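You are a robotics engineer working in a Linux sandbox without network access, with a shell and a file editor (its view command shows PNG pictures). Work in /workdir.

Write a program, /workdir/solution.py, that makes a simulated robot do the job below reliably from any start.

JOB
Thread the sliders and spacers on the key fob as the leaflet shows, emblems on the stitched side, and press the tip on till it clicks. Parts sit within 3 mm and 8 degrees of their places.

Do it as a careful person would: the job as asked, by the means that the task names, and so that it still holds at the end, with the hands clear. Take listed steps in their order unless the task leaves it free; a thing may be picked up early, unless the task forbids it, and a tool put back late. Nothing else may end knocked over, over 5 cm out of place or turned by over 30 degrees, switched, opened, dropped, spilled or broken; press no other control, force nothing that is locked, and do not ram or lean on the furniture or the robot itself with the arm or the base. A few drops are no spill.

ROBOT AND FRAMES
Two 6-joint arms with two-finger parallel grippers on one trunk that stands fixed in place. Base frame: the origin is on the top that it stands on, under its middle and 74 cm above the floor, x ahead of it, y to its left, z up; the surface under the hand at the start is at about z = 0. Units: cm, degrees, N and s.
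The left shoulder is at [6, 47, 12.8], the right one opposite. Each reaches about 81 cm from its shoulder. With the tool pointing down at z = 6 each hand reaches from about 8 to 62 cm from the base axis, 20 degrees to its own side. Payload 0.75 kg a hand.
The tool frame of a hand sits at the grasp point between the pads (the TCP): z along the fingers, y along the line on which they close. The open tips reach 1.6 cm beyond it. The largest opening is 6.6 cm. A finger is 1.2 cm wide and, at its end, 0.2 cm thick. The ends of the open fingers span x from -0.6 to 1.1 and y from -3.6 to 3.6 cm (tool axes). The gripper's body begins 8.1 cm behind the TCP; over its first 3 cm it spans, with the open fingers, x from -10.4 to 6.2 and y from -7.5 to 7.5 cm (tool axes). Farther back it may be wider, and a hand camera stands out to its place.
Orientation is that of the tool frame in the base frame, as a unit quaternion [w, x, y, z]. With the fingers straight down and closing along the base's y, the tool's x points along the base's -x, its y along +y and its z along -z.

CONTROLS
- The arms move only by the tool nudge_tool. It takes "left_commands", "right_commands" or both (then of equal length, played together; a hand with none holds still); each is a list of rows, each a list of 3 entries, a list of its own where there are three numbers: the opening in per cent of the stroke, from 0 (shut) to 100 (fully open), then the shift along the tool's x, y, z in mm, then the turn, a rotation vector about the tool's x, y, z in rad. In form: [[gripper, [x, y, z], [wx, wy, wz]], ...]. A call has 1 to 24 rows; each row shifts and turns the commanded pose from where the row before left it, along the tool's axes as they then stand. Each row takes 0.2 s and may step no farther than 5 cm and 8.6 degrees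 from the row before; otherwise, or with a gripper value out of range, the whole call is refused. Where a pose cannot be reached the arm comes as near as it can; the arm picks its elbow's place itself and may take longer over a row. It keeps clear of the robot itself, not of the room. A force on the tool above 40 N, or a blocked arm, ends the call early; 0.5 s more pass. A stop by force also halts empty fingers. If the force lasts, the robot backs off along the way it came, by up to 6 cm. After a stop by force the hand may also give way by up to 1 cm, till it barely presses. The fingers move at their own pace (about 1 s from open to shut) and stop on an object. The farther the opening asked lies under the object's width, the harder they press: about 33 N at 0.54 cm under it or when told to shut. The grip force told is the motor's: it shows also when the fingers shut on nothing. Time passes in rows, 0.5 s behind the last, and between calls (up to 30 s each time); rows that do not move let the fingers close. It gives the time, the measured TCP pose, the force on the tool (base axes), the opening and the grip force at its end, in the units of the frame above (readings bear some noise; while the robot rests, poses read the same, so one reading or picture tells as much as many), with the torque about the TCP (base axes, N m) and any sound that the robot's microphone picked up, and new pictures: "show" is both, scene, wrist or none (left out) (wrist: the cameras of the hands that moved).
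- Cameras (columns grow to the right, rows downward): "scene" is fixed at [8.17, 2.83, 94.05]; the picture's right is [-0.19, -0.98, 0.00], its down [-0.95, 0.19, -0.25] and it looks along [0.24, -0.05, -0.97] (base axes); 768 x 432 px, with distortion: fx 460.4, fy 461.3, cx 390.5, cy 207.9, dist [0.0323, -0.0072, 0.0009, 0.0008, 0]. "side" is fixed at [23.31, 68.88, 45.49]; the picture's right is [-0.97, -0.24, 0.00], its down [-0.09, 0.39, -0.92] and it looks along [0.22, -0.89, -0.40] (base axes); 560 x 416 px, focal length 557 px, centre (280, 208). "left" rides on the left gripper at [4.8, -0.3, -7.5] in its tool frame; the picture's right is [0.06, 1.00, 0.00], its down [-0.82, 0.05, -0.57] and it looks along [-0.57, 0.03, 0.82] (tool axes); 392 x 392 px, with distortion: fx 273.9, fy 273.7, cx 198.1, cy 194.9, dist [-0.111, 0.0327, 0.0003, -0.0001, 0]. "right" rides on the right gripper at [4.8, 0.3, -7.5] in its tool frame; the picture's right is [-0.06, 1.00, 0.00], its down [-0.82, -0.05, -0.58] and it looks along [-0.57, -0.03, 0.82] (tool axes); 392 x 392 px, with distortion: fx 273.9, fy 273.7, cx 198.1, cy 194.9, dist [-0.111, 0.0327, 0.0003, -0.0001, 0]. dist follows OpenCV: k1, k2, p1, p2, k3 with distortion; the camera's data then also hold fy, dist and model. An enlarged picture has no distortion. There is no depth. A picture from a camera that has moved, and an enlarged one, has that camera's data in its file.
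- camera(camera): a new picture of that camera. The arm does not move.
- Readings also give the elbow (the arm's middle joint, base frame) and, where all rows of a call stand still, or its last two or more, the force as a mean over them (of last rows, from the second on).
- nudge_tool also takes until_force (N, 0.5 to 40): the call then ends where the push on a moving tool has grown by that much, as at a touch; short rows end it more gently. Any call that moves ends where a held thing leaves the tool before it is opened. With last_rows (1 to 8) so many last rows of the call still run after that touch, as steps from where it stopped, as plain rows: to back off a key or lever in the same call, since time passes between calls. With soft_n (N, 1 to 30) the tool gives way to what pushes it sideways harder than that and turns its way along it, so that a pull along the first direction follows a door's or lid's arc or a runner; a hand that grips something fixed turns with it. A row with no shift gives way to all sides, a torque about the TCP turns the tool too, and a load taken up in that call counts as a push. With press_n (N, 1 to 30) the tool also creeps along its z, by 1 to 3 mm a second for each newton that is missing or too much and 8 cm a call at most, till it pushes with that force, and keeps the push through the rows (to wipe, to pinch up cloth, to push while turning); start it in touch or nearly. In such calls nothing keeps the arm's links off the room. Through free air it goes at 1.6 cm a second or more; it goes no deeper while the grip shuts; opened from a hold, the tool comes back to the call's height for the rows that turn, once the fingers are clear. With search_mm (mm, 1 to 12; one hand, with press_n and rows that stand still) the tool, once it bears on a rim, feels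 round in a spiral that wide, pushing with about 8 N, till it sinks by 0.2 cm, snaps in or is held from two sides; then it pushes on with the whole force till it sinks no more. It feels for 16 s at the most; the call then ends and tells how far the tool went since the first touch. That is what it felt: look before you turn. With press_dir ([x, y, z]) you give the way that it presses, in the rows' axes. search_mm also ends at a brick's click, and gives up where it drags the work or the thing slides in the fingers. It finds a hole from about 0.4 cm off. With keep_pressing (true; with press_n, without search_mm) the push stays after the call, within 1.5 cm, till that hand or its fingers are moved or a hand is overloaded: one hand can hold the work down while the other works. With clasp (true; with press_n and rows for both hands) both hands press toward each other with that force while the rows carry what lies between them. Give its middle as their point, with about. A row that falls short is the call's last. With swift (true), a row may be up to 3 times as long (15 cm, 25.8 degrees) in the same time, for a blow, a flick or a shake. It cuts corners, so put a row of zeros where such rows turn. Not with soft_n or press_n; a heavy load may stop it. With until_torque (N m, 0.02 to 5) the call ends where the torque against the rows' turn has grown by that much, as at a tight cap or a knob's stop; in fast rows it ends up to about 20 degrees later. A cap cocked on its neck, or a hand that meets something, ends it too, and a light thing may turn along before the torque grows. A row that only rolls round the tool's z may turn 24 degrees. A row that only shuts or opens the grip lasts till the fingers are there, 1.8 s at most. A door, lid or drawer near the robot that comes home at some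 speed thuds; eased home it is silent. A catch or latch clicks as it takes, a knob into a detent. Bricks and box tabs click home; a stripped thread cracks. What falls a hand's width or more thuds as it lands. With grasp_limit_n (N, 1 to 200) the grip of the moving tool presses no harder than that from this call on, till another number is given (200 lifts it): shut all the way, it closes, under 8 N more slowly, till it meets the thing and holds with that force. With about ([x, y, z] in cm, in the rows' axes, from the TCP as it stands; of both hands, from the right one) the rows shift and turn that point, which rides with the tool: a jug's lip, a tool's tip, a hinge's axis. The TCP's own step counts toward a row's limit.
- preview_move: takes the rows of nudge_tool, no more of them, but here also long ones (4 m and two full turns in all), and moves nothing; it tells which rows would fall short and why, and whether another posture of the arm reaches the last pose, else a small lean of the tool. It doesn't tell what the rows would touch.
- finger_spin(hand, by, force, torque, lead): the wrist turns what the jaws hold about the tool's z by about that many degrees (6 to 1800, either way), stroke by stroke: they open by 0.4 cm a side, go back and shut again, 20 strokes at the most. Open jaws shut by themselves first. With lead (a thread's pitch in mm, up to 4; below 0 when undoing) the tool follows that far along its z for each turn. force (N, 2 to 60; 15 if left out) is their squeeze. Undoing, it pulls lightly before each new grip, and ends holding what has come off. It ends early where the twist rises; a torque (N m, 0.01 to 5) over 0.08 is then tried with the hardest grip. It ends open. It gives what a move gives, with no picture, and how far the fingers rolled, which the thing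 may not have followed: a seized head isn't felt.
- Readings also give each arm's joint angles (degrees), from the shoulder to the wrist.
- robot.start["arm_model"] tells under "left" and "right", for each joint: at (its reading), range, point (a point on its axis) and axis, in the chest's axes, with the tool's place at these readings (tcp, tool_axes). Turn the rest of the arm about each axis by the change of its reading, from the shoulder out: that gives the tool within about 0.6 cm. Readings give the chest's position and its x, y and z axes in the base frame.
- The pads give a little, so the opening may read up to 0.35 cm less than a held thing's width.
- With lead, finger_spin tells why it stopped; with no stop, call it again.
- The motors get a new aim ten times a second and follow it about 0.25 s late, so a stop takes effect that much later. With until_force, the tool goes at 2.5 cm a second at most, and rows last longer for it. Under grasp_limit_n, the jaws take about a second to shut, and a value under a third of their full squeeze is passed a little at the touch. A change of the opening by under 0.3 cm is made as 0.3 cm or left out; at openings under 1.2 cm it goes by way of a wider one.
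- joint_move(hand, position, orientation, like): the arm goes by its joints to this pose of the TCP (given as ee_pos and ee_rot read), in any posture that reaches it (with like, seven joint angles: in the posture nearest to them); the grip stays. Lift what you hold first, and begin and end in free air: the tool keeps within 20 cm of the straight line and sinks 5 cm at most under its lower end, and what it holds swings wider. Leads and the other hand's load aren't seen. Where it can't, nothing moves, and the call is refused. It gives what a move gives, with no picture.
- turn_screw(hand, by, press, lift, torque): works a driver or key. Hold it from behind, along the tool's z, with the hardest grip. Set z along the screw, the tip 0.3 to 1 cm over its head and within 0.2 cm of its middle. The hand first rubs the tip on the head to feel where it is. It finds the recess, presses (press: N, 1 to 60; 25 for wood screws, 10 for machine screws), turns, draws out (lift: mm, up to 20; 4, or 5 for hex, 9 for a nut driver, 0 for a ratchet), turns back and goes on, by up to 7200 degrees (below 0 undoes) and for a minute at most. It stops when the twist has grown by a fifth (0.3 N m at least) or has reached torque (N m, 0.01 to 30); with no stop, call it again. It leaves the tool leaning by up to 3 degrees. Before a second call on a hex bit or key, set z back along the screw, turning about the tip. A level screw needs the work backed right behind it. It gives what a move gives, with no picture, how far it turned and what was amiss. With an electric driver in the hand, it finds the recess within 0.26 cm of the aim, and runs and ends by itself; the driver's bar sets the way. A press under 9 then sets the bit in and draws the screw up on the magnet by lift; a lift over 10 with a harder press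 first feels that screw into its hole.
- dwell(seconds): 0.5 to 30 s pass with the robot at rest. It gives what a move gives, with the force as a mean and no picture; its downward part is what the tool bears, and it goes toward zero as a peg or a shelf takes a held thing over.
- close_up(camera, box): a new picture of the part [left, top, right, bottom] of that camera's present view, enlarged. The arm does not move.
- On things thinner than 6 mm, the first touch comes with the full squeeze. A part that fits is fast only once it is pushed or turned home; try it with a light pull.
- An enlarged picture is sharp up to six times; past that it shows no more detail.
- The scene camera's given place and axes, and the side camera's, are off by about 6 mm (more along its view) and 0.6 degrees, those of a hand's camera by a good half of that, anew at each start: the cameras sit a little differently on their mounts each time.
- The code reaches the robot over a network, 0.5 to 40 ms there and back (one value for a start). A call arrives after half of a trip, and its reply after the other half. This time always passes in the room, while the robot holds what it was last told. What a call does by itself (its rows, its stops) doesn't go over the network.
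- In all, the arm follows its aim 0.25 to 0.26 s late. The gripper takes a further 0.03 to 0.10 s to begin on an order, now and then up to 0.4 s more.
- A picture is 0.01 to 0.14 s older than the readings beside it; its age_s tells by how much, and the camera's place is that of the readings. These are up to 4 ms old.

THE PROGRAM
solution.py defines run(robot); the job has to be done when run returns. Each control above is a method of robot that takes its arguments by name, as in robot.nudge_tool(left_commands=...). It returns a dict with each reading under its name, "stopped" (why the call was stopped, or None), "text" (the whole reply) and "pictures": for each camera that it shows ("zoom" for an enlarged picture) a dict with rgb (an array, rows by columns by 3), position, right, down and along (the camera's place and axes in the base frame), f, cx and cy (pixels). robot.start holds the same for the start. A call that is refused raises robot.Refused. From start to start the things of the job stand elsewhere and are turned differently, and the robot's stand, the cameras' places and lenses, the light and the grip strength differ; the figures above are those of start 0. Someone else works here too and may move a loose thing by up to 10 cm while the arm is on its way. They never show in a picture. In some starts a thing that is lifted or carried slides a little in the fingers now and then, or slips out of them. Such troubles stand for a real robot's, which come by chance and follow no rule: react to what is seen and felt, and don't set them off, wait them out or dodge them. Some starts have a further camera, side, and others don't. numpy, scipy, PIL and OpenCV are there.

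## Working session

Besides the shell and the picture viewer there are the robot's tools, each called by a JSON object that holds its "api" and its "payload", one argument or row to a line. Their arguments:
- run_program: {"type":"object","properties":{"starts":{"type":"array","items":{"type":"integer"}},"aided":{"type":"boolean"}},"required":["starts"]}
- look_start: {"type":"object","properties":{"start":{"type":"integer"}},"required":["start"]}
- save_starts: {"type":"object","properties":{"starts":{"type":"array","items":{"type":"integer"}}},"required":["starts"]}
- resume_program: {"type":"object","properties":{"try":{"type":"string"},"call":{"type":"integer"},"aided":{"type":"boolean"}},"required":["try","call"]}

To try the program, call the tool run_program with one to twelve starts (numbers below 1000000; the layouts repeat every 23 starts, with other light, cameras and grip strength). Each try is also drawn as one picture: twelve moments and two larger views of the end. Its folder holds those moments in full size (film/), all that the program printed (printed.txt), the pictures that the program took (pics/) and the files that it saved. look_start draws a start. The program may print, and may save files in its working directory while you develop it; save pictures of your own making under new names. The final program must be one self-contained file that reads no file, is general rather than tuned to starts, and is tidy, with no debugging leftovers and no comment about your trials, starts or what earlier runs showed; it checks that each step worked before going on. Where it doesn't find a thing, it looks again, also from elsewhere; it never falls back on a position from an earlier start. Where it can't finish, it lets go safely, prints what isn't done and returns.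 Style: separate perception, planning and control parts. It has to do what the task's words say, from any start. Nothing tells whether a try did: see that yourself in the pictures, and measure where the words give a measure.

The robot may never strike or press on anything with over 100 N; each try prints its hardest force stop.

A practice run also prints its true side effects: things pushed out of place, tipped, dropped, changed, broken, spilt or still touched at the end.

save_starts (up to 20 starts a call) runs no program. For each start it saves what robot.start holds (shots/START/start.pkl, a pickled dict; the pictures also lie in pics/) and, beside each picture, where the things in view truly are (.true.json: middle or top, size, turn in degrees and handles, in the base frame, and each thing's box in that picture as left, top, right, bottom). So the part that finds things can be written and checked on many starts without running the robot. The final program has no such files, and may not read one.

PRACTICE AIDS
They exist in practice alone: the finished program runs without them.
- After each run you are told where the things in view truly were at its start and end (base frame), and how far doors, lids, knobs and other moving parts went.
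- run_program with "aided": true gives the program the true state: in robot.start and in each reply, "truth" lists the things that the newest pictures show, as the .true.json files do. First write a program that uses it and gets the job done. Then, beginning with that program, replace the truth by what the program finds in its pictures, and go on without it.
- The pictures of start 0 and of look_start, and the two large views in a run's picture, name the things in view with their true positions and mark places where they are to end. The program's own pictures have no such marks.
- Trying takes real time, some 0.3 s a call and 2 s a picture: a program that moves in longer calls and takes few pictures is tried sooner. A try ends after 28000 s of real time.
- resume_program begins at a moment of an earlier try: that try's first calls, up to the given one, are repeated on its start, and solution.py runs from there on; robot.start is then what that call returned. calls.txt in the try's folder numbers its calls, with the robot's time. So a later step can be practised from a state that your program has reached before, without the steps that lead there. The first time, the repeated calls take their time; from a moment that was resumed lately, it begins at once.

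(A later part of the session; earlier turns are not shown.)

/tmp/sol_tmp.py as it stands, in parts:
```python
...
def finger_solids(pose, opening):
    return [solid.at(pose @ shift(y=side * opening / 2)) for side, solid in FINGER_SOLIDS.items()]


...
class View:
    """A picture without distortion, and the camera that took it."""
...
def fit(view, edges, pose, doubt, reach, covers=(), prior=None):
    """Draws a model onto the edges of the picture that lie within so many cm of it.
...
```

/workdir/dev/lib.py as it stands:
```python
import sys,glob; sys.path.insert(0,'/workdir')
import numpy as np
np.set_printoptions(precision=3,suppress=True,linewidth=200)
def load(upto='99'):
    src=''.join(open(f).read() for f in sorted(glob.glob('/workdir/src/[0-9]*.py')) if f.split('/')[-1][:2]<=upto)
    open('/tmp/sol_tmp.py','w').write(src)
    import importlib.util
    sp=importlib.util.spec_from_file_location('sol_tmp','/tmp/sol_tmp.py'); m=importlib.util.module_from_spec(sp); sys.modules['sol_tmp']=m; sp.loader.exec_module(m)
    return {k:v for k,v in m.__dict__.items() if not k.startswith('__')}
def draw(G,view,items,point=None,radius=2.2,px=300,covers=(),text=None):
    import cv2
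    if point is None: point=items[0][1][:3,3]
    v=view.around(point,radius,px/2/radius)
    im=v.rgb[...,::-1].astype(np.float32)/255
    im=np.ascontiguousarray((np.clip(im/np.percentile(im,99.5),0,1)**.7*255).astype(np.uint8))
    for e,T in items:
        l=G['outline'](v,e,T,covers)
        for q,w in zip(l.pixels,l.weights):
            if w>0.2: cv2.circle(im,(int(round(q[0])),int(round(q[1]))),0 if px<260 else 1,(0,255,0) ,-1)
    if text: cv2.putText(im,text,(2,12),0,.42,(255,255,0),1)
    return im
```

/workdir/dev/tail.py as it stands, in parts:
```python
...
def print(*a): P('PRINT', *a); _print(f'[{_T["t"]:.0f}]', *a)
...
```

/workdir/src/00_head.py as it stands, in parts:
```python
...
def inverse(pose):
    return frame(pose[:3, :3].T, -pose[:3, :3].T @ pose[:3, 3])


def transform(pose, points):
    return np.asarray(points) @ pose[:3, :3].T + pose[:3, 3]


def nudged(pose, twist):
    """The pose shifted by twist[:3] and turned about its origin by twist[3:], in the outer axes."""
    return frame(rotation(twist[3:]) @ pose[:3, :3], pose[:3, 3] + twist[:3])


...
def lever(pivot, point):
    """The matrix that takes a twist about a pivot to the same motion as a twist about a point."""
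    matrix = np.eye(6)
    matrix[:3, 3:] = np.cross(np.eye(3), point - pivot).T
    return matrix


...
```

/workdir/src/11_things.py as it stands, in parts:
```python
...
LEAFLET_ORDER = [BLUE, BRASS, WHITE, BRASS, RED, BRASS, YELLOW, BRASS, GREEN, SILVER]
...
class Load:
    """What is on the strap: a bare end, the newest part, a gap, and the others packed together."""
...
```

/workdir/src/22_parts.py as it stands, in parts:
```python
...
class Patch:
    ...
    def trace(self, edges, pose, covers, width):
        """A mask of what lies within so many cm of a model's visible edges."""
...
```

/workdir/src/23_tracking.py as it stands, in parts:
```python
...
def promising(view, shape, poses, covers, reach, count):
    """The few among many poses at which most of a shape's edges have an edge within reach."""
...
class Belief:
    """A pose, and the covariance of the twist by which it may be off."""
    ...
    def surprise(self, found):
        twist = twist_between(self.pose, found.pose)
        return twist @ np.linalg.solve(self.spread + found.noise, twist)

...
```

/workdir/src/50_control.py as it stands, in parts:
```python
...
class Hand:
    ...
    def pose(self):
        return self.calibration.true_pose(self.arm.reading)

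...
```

```bash
cd /workdir; for r in 019_start232 019_start233 019_start234 019_start236; do echo == $r; grep -B3 -A18 "not where it was" runs/$r/events.txt | grep -v "load . bare" | cut -c1-170; done
```

```text
== 019_start232
[10 L2 c24] CALIBRATE left
[29 L3 c27] bench from above 0.86 [ 0.25  1.36 -0.76] [ 2.2 -1.9 -0.7]
[29 L3 c27]    learn l moved hand [ 0.1  -0.82  0.44] [-2.2  1.9  0.7] thing [-0.  0. -0.] [ 0. -0. -0.] err [ 0.1  -0.82  0.44] [-2.2  1.9  0.7]
[34 L4 c30] PRINT Looking again, as the blue slider is not where it was.
[34 L4 c30] SURVEY
[40 L4 c49]    find fob 0.91
[40 L4 c49]   load 0 fob [32.54 -6.7   1.97] 90.0 board [35.72  0.71  0.66]
[40 L4 c49]    blue slider [46.26  7.65  1.95] up [-0. -0.  1.] ev 0.3
[40 L4 c49]    brass spacer [45.47 -1.7   1.95] up [ 0. -0.  1.] ev 0.0
[40 L4 c49]    white slider [51.09  6.12  1.15] up [-0.  1. -0.] ev 0.0
[40 L4 c49]    brass spacer [40.56 10.9   1.95] up [0. 0. 1.] ev 0.0
[40 L4 c49]    red slider [40.75 -9.2   1.95] up [-0.  0.  1.] ev 0.6
[40 L4 c49]    brass spacer [26.53 23.11  1.95] up [0. 0. 1.] ev 0.0
[40 L4 c49]    yellow slider [46.58 22.03  1.95] up [ 0. -0.  1.] ev 0.6
[40 L4 c49]    brass spacer [50.68 -8.19  0.55] up [ 0. -0.  1.] ev 0.0
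[40 L4 c49]    green slider [29.05 17.73  1.95] up [0. 0. 1.] ev 0.6
[40 L4 c49]    silver tip [ 29.03 -16.36   1.96] up [-0.  0.  1.] ev 0.0
[40 L4 c49] LAY_OUT blue slider left -0>-0 [46.26  7.65  1.95] [24.49 -4.28  2.2 ]
[40 L4 c49] APPROACH left lean -0 open 2.8 cost 0.1 blue slider [46.26  7.65  1.95]
[59 L5 c52]    sight blue slider merit 13.0 share 0.98 [ 0.16 -0.02  0.18] [-0.1  0.3  0.2] reach 1.4
== 019_start233
[473 L85 c410]    track 0.84 len 29.5 [ 0.02 -0.04 -0.04] [ 0.5 -0.3  0.2] chi 0.1
[473 L85 c410] APPROACH right lean 28 open 3.7 cost 0.1 white slider [27.5  -8.52  1.95]
[477 L86 c413]    sight white slider merit -6.7 share 0.1 [ 2.26 -0.66 -0.2 ] [-0.2  0.3 75.8] reach 1.4
[477 L86 c413] PRINT Looking again, as the white slider is not where it was.
[477 L86 c413] SURVEY
[477 L86 c413] FREE_FOB
[482 L86 c416] SET_DOWN left
[483 L86 c417]    settle l 0 tries [ 0.06  0.04 -0.07]
[484 L87 c419]    track 0.84 len 29.7 [-0.02 -0.06  0.02] [0.2 0.1 0.3] chi 0.1
[493 L87 c437]    find fob 0.91
[493 L87 c437]   load 2 fob [33.08 -4.73  1.96] 91.4 board [36.06  2.7   0.66]
[493 L87 c437]    white slider [ 35.87 -11.05   1.95] up [-0. -0.  1.] ev 0.3
[493 L87 c437]    brass spacer [27.14 -0.19  1.95] up [ 0. -0.  1.] ev 0.0
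[493 L87 c437]    red slider [39.07 -4.67  1.95] up [-0. -0.  1.] ev 0.9
[493 L87 c437]    brass spacer [ 38.88 -14.38   1.95] up [-0. -0.  1.] ev 0.0
[493 L87 c437]    yellow slider [44.69  4.    1.95] up [-0. -0.  1.] ev 2.08
[493 L87 c437]    brass spacer [ 24.8  -12.52   1.95] up [ 0. -0.  1.] ev 0.0
[493 L87 c437]    green slider [44.65 -3.99  1.95] up [-0.  0.  1.] ev 1.98
[493 L87 c437]    silver tip [ 29.56 -14.45   1.96] up [-0.  0.  1.] ev 0.0
== 019_start234
[550 L82 c450]   CHECKED bare 1.22 gap 0.2 fob z 3.36
[550 L82 c450] APPROACH right lean 28 open 3.7 cost 0.9 green slider [24.66  2.33  1.95]
[553 L83 c453]    sight green slider merit -1.6 share 0.32 [ 0.95 -1.36  0.29] [  0.1   0.5 -89.1] reach 1.4
[553 L83 c453] PRINT Looking again, as the green slider is not where it was.
[553 L83 c453] SURVEY
[553 L83 c453] FREE_FOB
[559 L83 c456] SET_DOWN left
[562 L83 c460]    settle l 3 tries [-0.17 -0.01 -0.09]
[563 L84 c462]    track 0.85 len 54.2 [-0.03 -0.01 -0.03] [-0.2 -0.   0.1] chi 0.1
[573 L84 c478]    find fob 0.88
[573 L84 c478]   load 8 fob [32.45 -4.52  1.97] 87.8 board [35.88  2.9   0.7 ]
[573 L84 c478]    green slider [27.45  1.11  1.95] up [-0. -0.  1.] ev 0.3
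[573 L84 c478]    silver tip [ 28.77 -13.93   1.96] up [-0. -0.  1.] ev 0.0
[573 L84 c478] LAY_OUT green slider left -0>-0 [27.45  1.11  1.95] [26.88 -3.78  1.95]
[573 L84 c478] APPROACH left lean -0 open 3.7 cost 0.0 green slider [27.45  1.11  1.95]
[590 L85 c481]    sight green slider merit 14.4 share 0.95 [ 0.06 -0.03 -0.01] [-1.4 -0.4  0. ] reach 1.4
[590 L85 c481]    emblem 0.57
[590 L85 c481]    learn l moved hand [-0.04  0.02  0.05] [0.3 0.1 0. ] thing [ 0.01 -0.01 -0.  ] [-0.  -0.  -0.1] err [ 0.34  0.99 -0.19] [-0.1 -0.8 -2.1]
[590 L85 c481] TAKE left lean -0 open 3.7 cost 0.0 green slider [27.46  1.11  1.95]
== 019_start236
[204 L25 c172]    learn r moved hand [-0.45  0.28  0.67] [-2.6  1.6  0.9] thing [ 0. -0. -0.] [ 0. -0. -0.] err [-0.45  0.28  0.67] [-2.6  1.6  0.9]
[204 L25 c172] HOLD_FOB
[214 L26 c177]    track 0.54 len 28.4 [ 0.11 -1.07  0.38] [-1.   0.6  1. ] chi 2.8
[214 L26 c177] PRINT Looking again, as the fob is not where it was.
[214 L26 c177] SURVEY
[221 L26 c190]    find fob 0.9
[221 L26 c190]   load 0 fob [29.79  0.63  1.93] 84.7 board [33.62  7.73  0.66]
[221 L26 c190]    blue slider [ 43.27 -10.26   1.95] up [ 0. -0.  1.] ev 0.6
[221 L26 c190]    brass spacer [36.82  2.35  1.95] up [ 0. -0.  1.] ev 0.0
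[221 L26 c190]    white slider [46.16 -1.88  1.95] up [ 0. -0.  1.] ev 0.6
[221 L26 c190]    brass spacer [24.42  1.5   1.95] up [-0. -0.  1.] ev 0.0
[221 L26 c190]    red slider [37.96 -4.44  1.95] up [-0.  0.  1.] ev 0.6
[221 L26 c190]    brass spacer [39.76  5.93  1.95] up [-0. -0.  1.] ev 0.0
[221 L26 c190]    yellow slider [22.21  4.75  1.95] up [-0. -0.  1.] ev 1.38
[221 L26 c190]    brass spacer [23.84 -4.66  1.95] up [-0.  0.  1.] ev 0.0
[221 L26 c190]    green slider [21.16 -8.15  1.95] up [-0.  0.  1.] ev 1.73
[221 L26 c190]    silver tip [25.41 -8.65  1.96] up [-0.  0.  1.] ev 0.0
[221 L26 c190] HOLD_FOB
[238 L27 c193]    track 0.68 len 27.0 [-0.17 -1.27  0.78] [-0.3  0.5  2.2] chi 4.8
[238 L27 c193]    learn l moved hand [-0.59  0.19 -0.61] [ 0.7  0.7 -1.5] thing [ 0.23 -0.05  0.01] [0.  0.  0.7] err [-1.63  0.66 -0.93] [ 2.9 -2.9 -4. ]
```

```bash
cd /workdir; grep -n "learn l\|CALIB\|fingers\|bench from\|HOLD_FOB\|FREE_FOB\|load 0 fob" runs/019_start236/events.txt | cut -c1-190 | head -40;  awk -F'[][ ]' '$2>=238 && $2<=262' runs/019_start236/events.txt | cut -c1-200; python3 dev/show.py 019_start236 26-29 620
```

```text
1:[1 L1 c2] fingers 0.98 [ 0.79 -0.16 -0.5 ]
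2:[3 L2 c4] fingers 1.0 [0.06 0.05 0.07]
7:[10 L2 c19]   load 0 fob [29.79  0.63  1.93] 84.7 board [33.46  7.75  0.7 ]
20:[10 L2 c19] CALIBRATE left
21:[26 L3 c22] bench from above 0.77 [ 0.04 -0.76 -0.03] [-1.1  3.5  2.1]
22:[26 L3 c22]    learn l moved hand [-0.53  0.46  0.26] [ 1.1 -3.2 -2. ] thing [ 0. -0. -0.] [-0.  0.  0.] err [-0.53  0.46  0.26] [ 1.1 -3.2 -2. ]
24:[29 L4 c25]    learn l moved hand [-0.07 -0.23 -0.21] [-0.  -0.3 -0. ] thing [0.01 0.03 0.  ] [-0.  0.  0.] err [-0.6   0.24  0.09] [ 1.1 -3.  -2. ]
33:[47 L6 c42]    learn l moved hand [-0.05  0.01 -0.14] [ 0.1 -0.  -0. ] thing [ 0.06 -0.02  0.  ] [-0.   0.   0.4] err [-0.69  0.32 -0.03] [ 1.1 -3.  -2. ]
37:[52 L7 c46]    learn l moved hand [ 0.12  0.02 -0.02] [ 0.2 -0.2 -0.1] thing [-0.03 -0.01  0.  ] [-0.   0.   0.4] err [-0.48  0.33 -0.01] [ 1.3 -3.2 -2.1]
46:[71 L9 c65]    learn l moved hand [-0.03  0.02 -0.14] [ 0.1 -0.1 -0. ] thing [ 0.02 -0.02  0.  ] [-0.   0.  -0.1] err [-0.66  0.36 -0.12] [ 1.3 -3.1 -2.1]
50:[78 L10 c70]    learn l moved hand [ 0.06  0.06 -0.07] [ 0.1 -0.  -0.1] thing [-0.01 -0.01  0.  ] [-0.  -0.   0.5] err [-0.56  0.39 -0.11] [ 1.3 -3.2 -2.2]
59:[92 L12 c84]    learn l moved hand [-0.    0.   -0.06] [ 0.  0. -0.] thing [ 0.07 -0.06  0.  ] [-0.  -0.   0.2] err [-0.57  0.38 -0.17] [ 1.4 -3.2 -2.2]
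64:[102 L13 c90]    learn l moved hand [-0.02 -0.05  0.02] [ 0.2 -1.2  0.2] thing [-0.01  0.01 -0.  ] [-0.   0.1 -1.5] err [-0.57  0.29 -0.07] [ 1.5 -4.4 -1.9]
74:[120 L15 c107]    learn l moved hand [-0.02 -0.05 -0.26] [ 0.3  0.2 -0. ] thing [0.01 0.04 0.01] [-0.  -0.  -1.3] err [-0.67  0.3  -0.34] [ 1.7 -3.8 -1.9]
78:[131 L16 c112]    learn l moved hand [-0.14  0.24  0.1 ] [ 0.5  0.3 -0.4] thing [ 0.02 -0.05 -0.  ] [-0.  -0.   1.7] err [-0.62  0.61 -0.07] [ 2.3 -3.7 -2.4]
87:[145 L18 c125]    learn l moved hand [-0.03  0.03 -0.1 ] [ 0.1  0.  -0. ] thing [ 0.12 -0.11  0.  ] [-0.  -0.  -0.4] err [-0.69  0.4  -0.22] [ 1.9 -3.7 -2.2]
92:[151 L19 c129]    learn l moved hand [-0.15  0.12 -0.14] [ 0.2  0.2 -0.2] thing [ 0.03 -0.03  0.  ] [-0.  -0.   1.3] err [-0.73  0.58 -0.23] [ 2.2 -3.7 -2.5]
102:[169 L21 c146]    learn l moved hand [-0.03  0.06 -0.22] [ 0.  -0.1 -0. ] thing [ 0.1  -0.12  0.  ] [0.  0.  0.1] err [-0.82  0.4  -0.38] [ 1.5 -3.8 -2.2]
107:[175 L22 c150]    learn l moved hand [-0.19  0.04 -0.01] [0.  0.2 0.1] thing [ 0.06 -0.02 -0.  ] [-0.   0.  -0.5] err [-0.96  0.47 -0.43] [ 1.6 -3.5 -1.9]
117:[194 L24 c166]    learn l moved hand [ 0.18 -0.2   0.61] [-0.5 -0.7  0.1] thing [-0.27 -0.18 -0.01] [ 0. -0. -0.] err [-0.84  0.06  0.45] [ 1.3 -3.8 -2.8]
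118:[200 L24 c169] CALIBRATE right
119:[204 L25 c172] bench from above 0.77 [ 0.77  0.25 -0.73] [ 2.7 -1.7 -0.9]
121:[204 L25 c172] HOLD_FOB
128:[221 L26 c190]   load 0 fob [29.79  0.63  1.93] 84.7 board [33.62  7.73  0.66]
139:[221 L26 c190] HOLD_FOB
141:[238 L27 c193]    learn l moved hand [-0.59  0.19 -0.61] [ 0.7  0.7 -1.5] thing [ 0.23 -0.05  0.01] [0.  0.  0.7] err [-1.63  0.66 -0.93] [ 2.9 -2.9 -4. ]
144:[240 L28 c196]    learn l moved hand [-0.01 -0.12  0.03] [-0.1 -0.  -0.1] thing [ 0.03  0.06 -0.  ] [-0.  -0.   0.1] err [-1.68  0.51 -0.85] [ 2.8 -2.9 -4.2]
529:[607 L97 c508] FREE_FOB
[238 L27 c193]    track 0.68 len 27.0 [-0.17 -1.27  0.78] [-0.3  0.5  2.2] chi 4.8
[238 L27 c193]    learn l moved hand [-0.59  0.19 -0.61] [ 0.7  0.7 -1.5] thing [ 0.23 -0.05  0.01] [0.  0.  0.7] err [-1.63  0.66 -0.93] [ 2.9 -2.9 -4. ]
[240 L27 c195]    settle l 1 tries [ 0.04  0.03 -0.07]
[240 L28 c196]    track 0.65 len 24.8 [ 0.2  -0.06 -0.05] [-0.1 -0.1  0.3] chi 0.3
[240 L28 c196]    learn l moved hand [-0.01 -0.12  0.03] [-0.1 -0.  -0.1] thing [ 0.03  0.06 -0.  ] [-0.  -0.   0.1] err [-1.68  0.51 -0.85] [ 2.8 -2.9 -4.2]
[242 L28 c197]    settle l 0 tries [0.06 0.05 0.02]
[243 L28 c198]    close 2.2 2.2 26.9
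[245 L29 c201]    track 0.72 len 21.8 [ 0.24 -0.25  0.1 ] [-0.8  0.7  0.5] chi 2.4
[245 L29 c201] APPROACH right lean 28 open 3.7 cost 0.1 blue slider [ 43.27 -10.26   1.95]
[251 L30 c205]    sight blue slider merit 15.1 share 0.88 [0.43 0.02 0.54] [-0.9  2.   0. ] reach 1.4
[251 L30 c205]    emblem 0.59
[251 L30 c205]    learn r moved hand [-0.45 -0.07 -0.48] [ 0.4 -0.3 -0.1] thing [ 0.06 -0.    0.01] [-0.   0.  -0.2] err [-0.85  0.2   0.14] [-2.1  1.2  0.5]
[251 L30 c205] TAKE right lean 27 open 3.7 cost 0.1 blue slider [ 43.33 -10.26   1.95]
[253 L30 c208]    settle r 2 tries [0.07 0.06 0.05]
[256 L30 c212]    settle r 3 tries [0.09 0.02 0.1 ]
[258 L30 c213]    close 2.31 2.24 26.5
[259 L30 c214] THREAD
```

View /workdir/v/a.png

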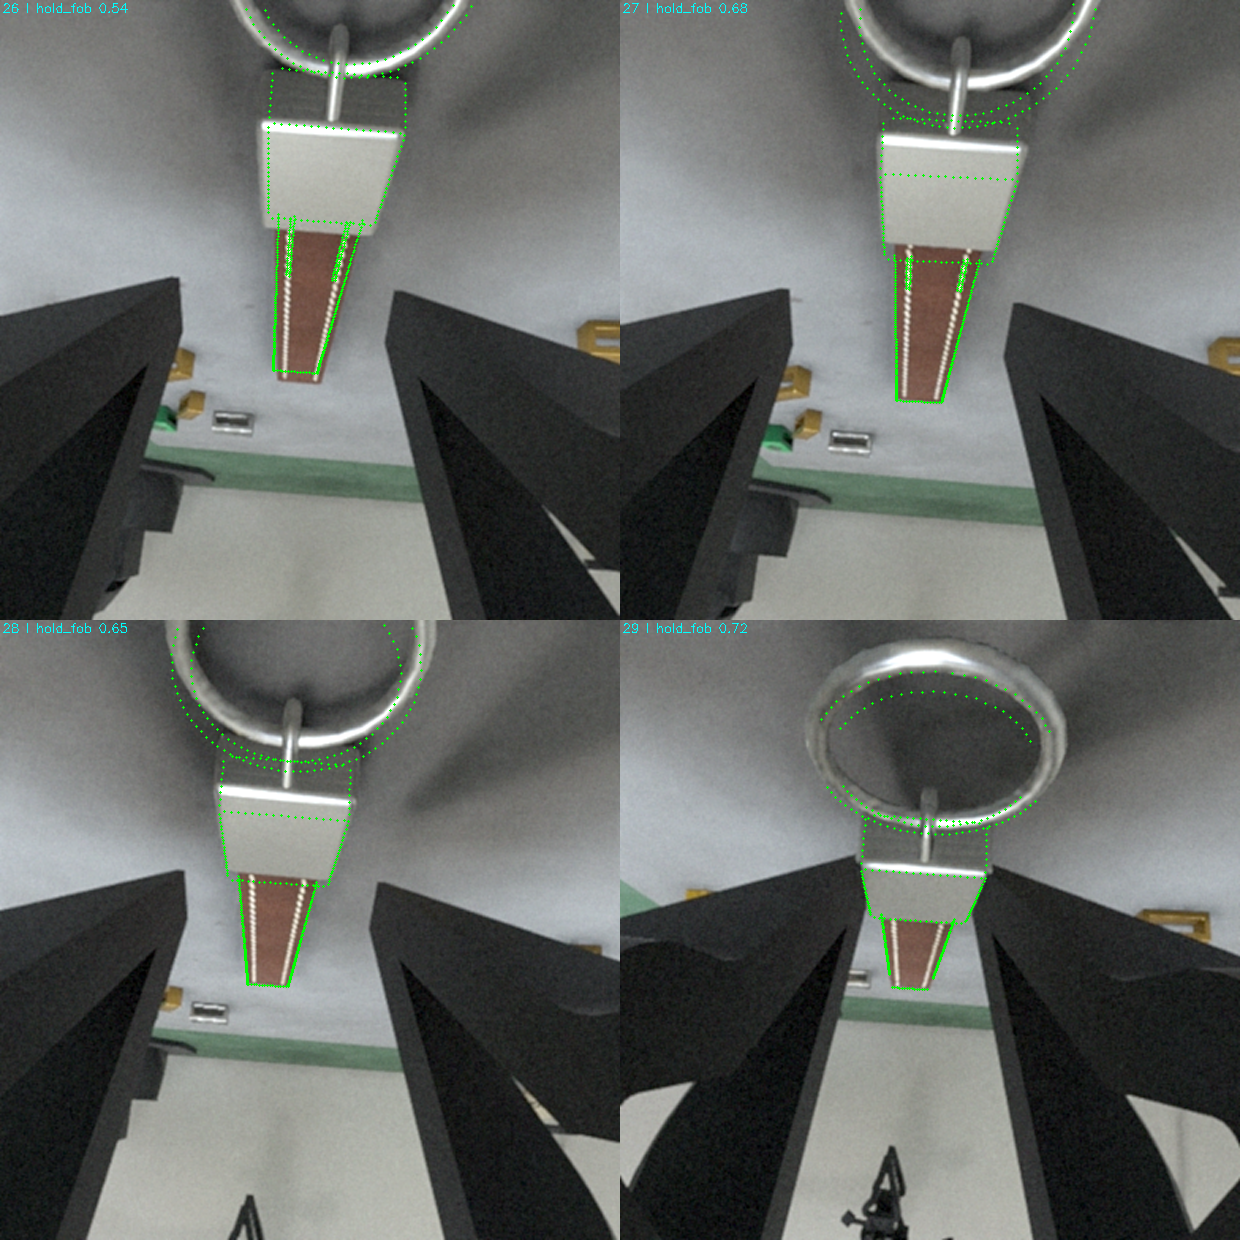

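```bash
cd /workdir; sed -n '108,118p' runs/019_start236/events.txt | cut -c1-200; grep -h fingers runs/01[6-9]*/events.txt; python3 dev/show.py 019_start236 1,2,3,23,24,25 430
```

```text
[175 L22 c150] TAKE left lean -34 open 3.7 cost 0.3 yellow slider [22.06  5.82  2.1 ]
[176 L22 c151]    settle l 0 tries [ 0.05 -0.06  0.05]
[177 L22 c152]    settle l 0 tries [ 0.02  0.03 -0.01]
[178 L22 c153]    close 2.3 2.24 26.9
[180 L23 c155]    track 0.94 len 8.2 [ 0. -0. -0.] [-0.2 -2.8 -0.2] chi 0.4
[180 L23 c155] SET_DOWN left
[190 L23 c162]    settle l 3 tries [ 0.1  -0.15  0.11]
[194 L24 c166]    sight yellow slider merit 9.8 share 0.95 [-0.37  0.07 -0.74] [ 1.9 -0.2  2. ] reach 1.4
[194 L24 c166]    emblem 0.57
[194 L24 c166]    learn l moved hand [ 0.18 -0.2   0.61] [-0.5 -0.7  0.1] thing [-0.27 -0.18 -0.01] [ 0. -0. -0.] err [-0.84  0.06  0.45] [ 1.3 -3.8 -2.8]
[200 L24 c169] CALIBRATE right
[1 L1 c2] fingers 1.0 [ 0.16 -0.3   0.41]
[3 L2 c4] fingers 1.0 [-0.15 -0.22  0.34]
[1 L1 c2] fingers 0.99 [-0.41 -0.35 -0.21]
[3 L2 c4] fingers 1.0 [0.06 0.28 0.09]
[1 L1 c2] fingers 1.0 [ 0.16 -0.3   0.41]
[3 L2 c4] fingers 1.0 [-0.15 -0.22  0.34]
[1 L1 c2] fingers 0.99 [-0.41 -0.35 -0.21]
[3 L2 c4] fingers 1.0 [0.06 0.28 0.09]
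[1 L1 c2] fingers 1.0 [ 0.16 -0.3   0.41]
[3 L2 c4] fingers 1.0 [-0.15 -0.22  0.34]
[1 L1 c2] fingers 0.99 [-0.41 -0.35 -0.21]
[3 L2 c4] fingers 1.0 [0.06 0.28 0.09]
[1 L1 c2] fingers 1.0 [-0.1   0.09 -0.32]
[3 L2 c4] fingers 1.0 [0.16 0.34 0.38]
[1 L1 c2] fingers 1.0 [0.04 0.27 0.72]
[3 L2 c4] fingers 1.0 [0.06 0.13 0.52]
[1 L1 c2] fingers 1.0 [-0.26 -0.02  0.08]
[3 L2 c4] fingers 0.99 [ 0.3   0.23 -0.76]
[1 L1 c2] fingers 1.0 [ 0.52 -0.53  0.11]
[3 L2 c4] fingers 1.0 [-0.11  0.05 -0.09]
[1 L1 c2] fingers 1.0 [ 0.1   0.22 -0.04]
[3 L2 c4] fingers 0.99 [ 0.59  0.37 -0.66]
[1 L1 c2] fingers 0.99 [ 0.99  0.09 -0.38]
[3 L2 c4] fingers 1.0 [0.22 0.03 0.34]
[1 L1 c2] fingers 1.0 [ 0.26 -0.15  0.09]
[3 L2 c4] fingers 0.99 [ 0.07 -0.14  0.23]
[1 L1 c2] fingers 0.98 [ 0.79 -0.16 -0.5 ]
[3 L2 c4] fingers 1.0 [0.06 0.05 0.07]
```

View /workdir/v/a.png

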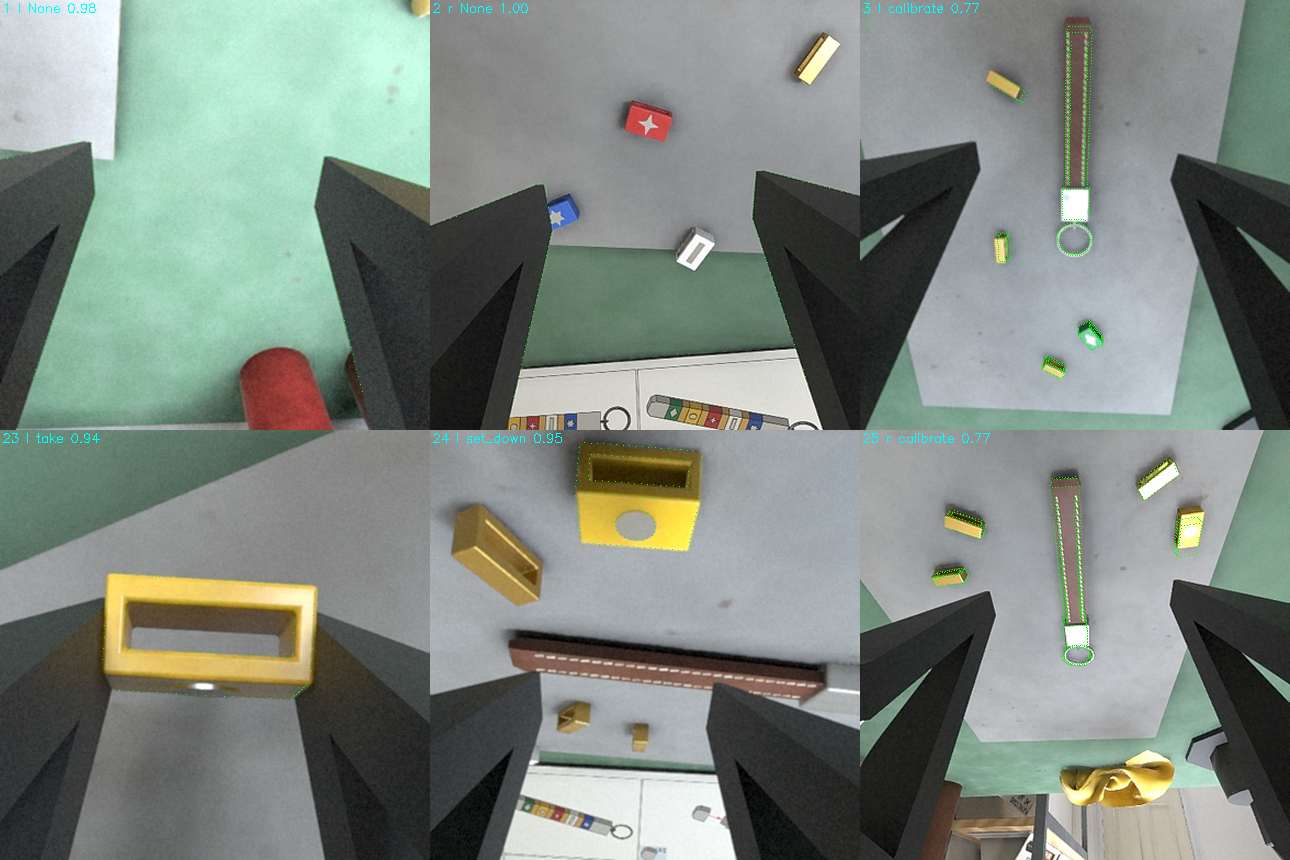

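```bash
cd /workdir; cat > dev/tr.py <<'EOF'
import sys,glob,pickle,time; sys.path.insert(0,'/workdir/dev')
from lib import *; G=load('55'); globals().update(G)
KIND={k.name:k for k in LEAFLET_ORDER}
cases=[]
for d in sorted(glob.glob('/workdir/runs/01[89]_*')):
    L=pickle.load(open(d+'/log.pkl','rb'))['looks']; n=0
    for i,l in enumerate(L):
        if l['tag']=='hold_fob' and l.get('fits') and l['op']>2.6 and L[i-1]['tag']!='hold_fob':
            cases.append((d.split('/')[-1],i+1,{k:l[k] for k in ('view','mount','op','bench','fits')}))
pickle.dump(cases,open('/tmp/trcases.pkl','wb')); print(len(cases))
EOF
OMP_NUM_THREADS=1 python3 dev/tr.py
cat > dev/tr2.py <<'EOF'
import sys,glob,pickle,time; sys.path.insert(0,'/workdir/dev')
from lib import *; G=load('55'); globals().update(G)
KIND={k.name:k for k in LEAFLET_ORDER}
cases=pickle.load(open('/tmp/trcases.pkl','rb'))
def setup(l):
    v=View(*l['view']); ld=l['bench']['load']; shape=Load(tuple(KIND[n] for n in ld[0]),ld[1],ld[2]).fob
    covers=finger_solids(v.pose@inverse(l['mount']),l['op'])
    return v,shape,covers,Belief(*l['fits'][0][3:5])
def sampled(N,count,reach,wide=1.0):
    D=np.random.default_rng(0).normal(size=(N,6))
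    def tr(view,shape,belief,covers):
        prior=belief.spread/9
        poses=[nudged(belief.pose,t) for t in wide*D@np.linalg.cholesky(belief.spread).T]
        starts=promising(view,shape,poses,covers,reach,count)
        fits=[fit(view,shape.fine,p,prior,reach,covers,belief.pose) for p in starts]
        fits.append(fit(view,shape.fine,belief.pose,prior,.08,covers))
        best=max(fits,key=lambda f:f.support-belief.surprise(f)/6)
        return fit(view,shape.fine,best.pose,prior,.06,covers,belief.pose)
    return tr
def off(a,b):
    P=np.array([[0,0,0],[13,0,0.]]); return np.linalg.norm(transform(a,P)-transform(b,P),axis=1)
if __name__=='__main__':
    refs=[]
    for name,i,l in cases:
        v,shape,covers,b=setup(l); t=time.time()
        r=sampled(2500,25,.22,1.1)(v,shape,b,covers); refs.append(r)
        print(name,i,'logged',round(l['fits'][0][2],2),'ref',round(r.share,2),'len',round(r.length),'off',off(r.pose,l['fits'][0][0]),'chi',round(b.surprise(r),1),'head sd',np.sqrt(np.diag(lever(b.place,transform(b.pose,13*X))@b.spread@lever(b.place,transform(b.pose,13*X)).T)).round(3),'head off',(transform(r.pose,13*X)-transform(b.pose,13*X)).round(2),round(time.time()-t,1),flush=True)
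    pickle.dump([(r.pose,r.share) for r in refs],open('/tmp/trrefs.pkl','wb'))
EOF
OMP_NUM_THREADS=1 python3 dev/tr2.py
```

```text
15
018_start1 20 logged 0.83 ref 0.83 len 29 off [0.015 0.017] chi 1.5 head sd [0.664 0.675 0.549 0.029 0.031 0.033] head off [-0.51 -0.12 -0.12] 5.3
018_start10 17 logged 0.85 ref 0.86 len 27 off [0.006 0.007] chi 0.2 head sd [0.667 0.674 0.55  0.03  0.032 0.034] head off [-0.14 -0.03  0.09] 5.3
018_start10 79 logged 0.84 ref 0.81 len 63 off [0.181 0.185] chi 16.3 head sd [0.43  0.44  0.387 0.016 0.021 0.023] head off [0.1  0.16 1.54] 9.1
018_start12 23 logged 0.88 ref 0.88 len 28 off [0.001 0.001] chi 1.1 head sd [0.673 0.702 0.547 0.029 0.029 0.033] head off [-0.11  0.5  -0.25] 5.1
018_start7 23 logged 0.78 ref 0.86 len 25 off [0.16  0.062] chi 5.2 head sd [0.678 0.696 0.552 0.029 0.031 0.034] head off [ 0.97 -0.16  0.62] 5.4
019_start230 32 logged 0.87 ref 0.87 len 29 off [0.001 0.002] chi 1.4 head sd [0.623 0.616 0.527 0.027 0.031 0.033] head off [-0.    0.42  0.12] 5.5
019_start232 33 logged 0.86 ref 0.86 len 29 off [0. 0.] chi 0.2 head sd [0.631 0.644 0.537 0.028 0.029 0.033] head off [-0.19  0.08 -0.04] 5.1
019_start233 26 logged 0.89 ref 0.89 len 28 off [0.001 0.001] chi 0.2 head sd [0.657 0.691 0.54  0.028 0.029 0.033] head off [-0.09 -0.1   0.18] 5.3
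019_start233 83 logged 0.89 ref 0.89 len 40 off [0.001 0.002] chi 0.6 head sd [0.439 0.443 0.399 0.016 0.021 0.024] head off [-0.04  0.04  0.2 ] 6.7
019_start233 88 logged 0.89 ref 0.89 len 41 off [0.005 0.006] chi 0.4 head sd [0.434 0.436 0.399 0.016 0.019 0.023] head off [ 0.03  0.1  -0.06] 6.6
019_start234 32 logged 0.9 ref 0.91 len 29 off [0.145 0.064] chi 0.6 head sd [0.563 0.597 0.504 0.025 0.027 0.031] head off [-0.03  0.08  0.33] 5.1
019_start234 88 logged 0.82 ref 0.85 len 73 off [0.066 0.066] chi 0.9 head sd [0.54  0.554 0.494 0.023 0.025 0.028] head off [0.   0.01 0.32] 8.6
019_start235 24 logged 0.9 ref 0.9 len 28 off [0. 0.] chi 0.7 head sd [0.598 0.594 0.505 0.026 0.03  0.033] head off [0.17 0.23 0.26] 5.0
019_start235 42 logged 0.91 ref 0.91 len 28 off [0. 0.] chi 0.2 head sd [0.471 0.463 0.434 0.018 0.022 0.024] head off [0.04 0.12 0.13] 4.9
019_start236 26 logged 0.54 ref 0.79 len 28 off [0.616 0.47 ] chi 5.4 head sd [0.612 0.635 0.53  0.029 0.031 0.031] head off [0.76 0.3  0.63] 5.0
```

```bash
cd /workdir; cat > dev/tr3.py <<'EOF'
from tr2 import *
refs=pickle.load(open('/tmp/trrefs.pkl','rb'))
def cem(N,count,reach,rounds,shrink=.35):
    D=np.random.default_rng(0).normal(size=(N,6))
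    def tr(view,shape,belief,covers):
        prior=belief.spread/9; T=D@np.linalg.cholesky(belief.spread).T
        poses=[belief.pose]; k=1.15
        for r in range(rounds):
            ps=[nudged(p,k*t) for p,t in zip(itertools.cycle(poses),T)]
            poses=promising(view,shape,ps,covers,reach*.7**r,count); k*=shrink
        fits=[fit(view,shape.fine,p,prior,reach*.7**r,covers,belief.pose) for p in poses]
        fits.append(fit(view,shape.fine,belief.pose,prior,.08,covers))
        best=max(fits,key=lambda f:f.support-belief.surprise(f)/6)
        return fit(view,shape.fine,best.pose,prior,.06,covers,belief.pose)
    return tr
def two(N,count,reach):
    D=np.random.default_rng(0).normal(size=(N,6))
    def tr(view,shape,belief,covers):
        prior=belief.spread/9; T=D@np.linalg.cholesky(belief.spread).T
        poses=promising(view,shape,[nudged(belief.pose,1.15*t) for t in T],covers,reach,count)
        fits=[fit(view,shape.coarse,p,prior,reach,covers,belief.pose) for p in poses]
        best=sorted(fits,key=lambda f:f.support-belief.surprise(f)/6)[-3:]
        fits=[fit(view,shape.fine,f.pose,prior,.12,covers,belief.pose) for f in best]
        fits.append(fit(view,shape.fine,belief.pose,prior,.08,covers))
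        best=max(fits,key=lambda f:f.support-belief.surprise(f)/6)
        return fit(view,shape.fine,best.pose,prior,.06,covers,belief.pose)
    return tr
S=dict(old=track,s600=sampled(600,8,.22,1.15),s600w=sampled(600,8,.35,1.15),cem=cem(400,8,.35,2),two=two(500,24,.3),two5=two(500,24,.5))
for nm in sys.argv[1:]:
    tr=S[nm]; rng=np.random.default_rng(5); res=[]; t=time.time()
    for (name,i,l),(rp,rs) in zip(cases,refs):
        if i==79: continue
        v,shape,covers,b=setup(l)
        for k in range(5):
            tw=np.linalg.cholesky(b.spread)@rng.normal(size=6)
            r=tr(v,shape,Belief(nudged(rp,tw),b.spread),covers); res.append((off(r.pose,rp)[1],r.share-rs,r.share))
    res=np.array(res); print(nm,'n',len(res),'off>.15',(res[:,0]>.15).sum(),'>.3',(res[:,0]>.3).sum(),'>.6',(res[:,0]>.6).sum(),'accepted bad',((res[:,0]>.3)&(res[:,2]>.55)).sum(),'max share of bad',res[res[:,0]>.3,2].max(initial=0).round(2),'t',round((time.time()-t)/len(res),2),flush=True)
EOF
cd dev; (OMP_NUM_THREADS=1 python3 tr3.py old s600 two5 > /tmp/a.txt &  OMP_NUM_THREADS=1 python3 tr3.py s600w cem two > /tmp/b.txt; wait); cat /tmp/a.txt /tmp/b.txt
```

```text
old n 70 off>.15 29 >.3 20 >.6 11 accepted bad 14 max share of bad 0.8 t 0.68
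s600 n 70 off>.15 18 >.3 7 >.6 5 accepted bad 7 max share of bad 0.75 t 1.39
two5 n 70 off>.15 10 >.3 3 >.6 3 accepted bad 2 max share of bad 0.7 t 1.61
s600w n 70 off>.15 10 >.3 3 >.6 2 accepted bad 3 max share of bad 0.72 t 1.58
cem n 70 off>.15 11 >.3 3 >.6 2 accepted bad 3 max share of bad 0.71 t 1.82
two n 70 off>.15 14 >.3 5 >.6 4 accepted bad 5 max share of bad 0.75 t 1.42
```

```bash
cd /workdir; cat >> dev/tr2.py <<'EOF'
def uni(N=400,count=6,k=.55,sizes=(1.15,.45),soft=9):
    def tr(view,shape,belief,covers):
        prior=belief.spread/soft
        doubt=np.sqrt(np.trace(belief.spread[:3,:3])/3)
        twists=np.random.default_rng(0).multivariate_normal(np.zeros(6),belief.spread,int(N*np.clip(doubt/.4,.25,1)))
        best=fit(view,shape.fine,belief.pose,prior,.08,covers); centre=belief.pose
        for size in sizes:
            reach=np.clip(k*size*doubt,.14,.4)
            starts=promising(view,shape,[nudged(centre,size*t) for t in twists],covers,reach,count)
            fits=[best,*(fit(view,shape.fine,p,prior,reach,covers,belief.pose) for p in starts)]
            best=max(fits,key=lambda f:f.support-belief.surprise(f)/6); centre=best.pose
        return fit(view,shape.fine,best.pose,prior,.06,covers,belief.pose)
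    return tr
EOF
sed -i 's/^S=dict(/S=dict(u1=uni(),u2=uni(sizes=(1.15,.6,.3)),u3=uni(sizes=(1.15,.7)),u4=uni(soft=4),/' dev/tr3.py
cd dev; (OMP_NUM_THREADS=1 python3 tr3.py u1 u2 > /tmp/a.txt &  OMP_NUM_THREADS=1 python3 tr3.py u3 u4 > /tmp/b.txt; wait); cat /tmp/a.txt /tmp/b.txt
```

```text
u1 n 70 off>.15 7 >.3 3 >.6 2 accepted bad 3 max share of bad 0.72 t 1.89
u2 n 70 off>.15 5 >.3 2 >.6 2 accepted bad 2 max share of bad 0.72 t 2.75
u3 n 70 off>.15 6 >.3 2 >.6 2 accepted bad 2 max share of bad 0.72 t 1.95
u4 n 70 off>.15 2 >.3 1 >.6 0 accepted bad 1 max share of bad 0.7 t 1.88
```

```bash
cd /workdir; cat >> dev/tr2.py <<'EOF'
def uni2(N=400,count=6,k=.55,sizes=(1.15,.6),soft=3):
    def tr(view,shape,belief,covers):
        prior=belief.spread/soft
        doubt=np.sqrt(np.trace(belief.spread[:3,:3])/3)
        twists=np.random.default_rng(0).multivariate_normal(np.zeros(6),belief.spread,int(N*np.clip(doubt/.4,.25,1)))
        best=fit(view,shape.fine,belief.pose,belief.spread/9,.08,covers); centre=belief.pose
        for size in sizes:
            reach=np.clip(k*size*doubt,.14,.4)
            starts=promising(view,shape,[nudged(centre,size*t) for t in twists],covers,reach,count)
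            fits=[best,*(fit(view,shape.fine,p,prior,reach,covers,belief.pose) for p in starts)]
            best=max(fits,key=lambda f:f.support-belief.surprise(f)/6); centre=best.pose
        return fit(view,shape.fine,best.pose,belief.spread/9,.06,covers,belief.pose)
    return tr
EOF
sed -i 's/^S=dict(/S=dict(v1=uni2(),v2=uni2(soft=1),v3=uni2(soft=9),v4=uni2(soft=3,N=250),/' dev/tr3.py; sed -i 's/range(5)/range(8)/' dev/tr3.py
cd dev; (OMP_NUM_THREADS=1 python3 tr3.py v1 v2 > /tmp/a.txt &  OMP_NUM_THREADS=1 python3 tr3.py v3 v4 > /tmp/b.txt; wait); cat /tmp/a.txt /tmp/b.txt
```

```text
v1 n 112 off>.15 7 >.3 3 >.6 3 accepted bad 3 max share of bad 0.7 t 2.0
v2 n 112 off>.15 6 >.3 3 >.6 3 accepted bad 3 max share of bad 0.72 t 1.83
v3 n 112 off>.15 7 >.3 4 >.6 3 accepted bad 4 max share of bad 0.72 t 1.98
v4 n 112 off>.15 8 >.3 4 >.6 3 accepted bad 4 max share of bad 0.82 t 1.35
```

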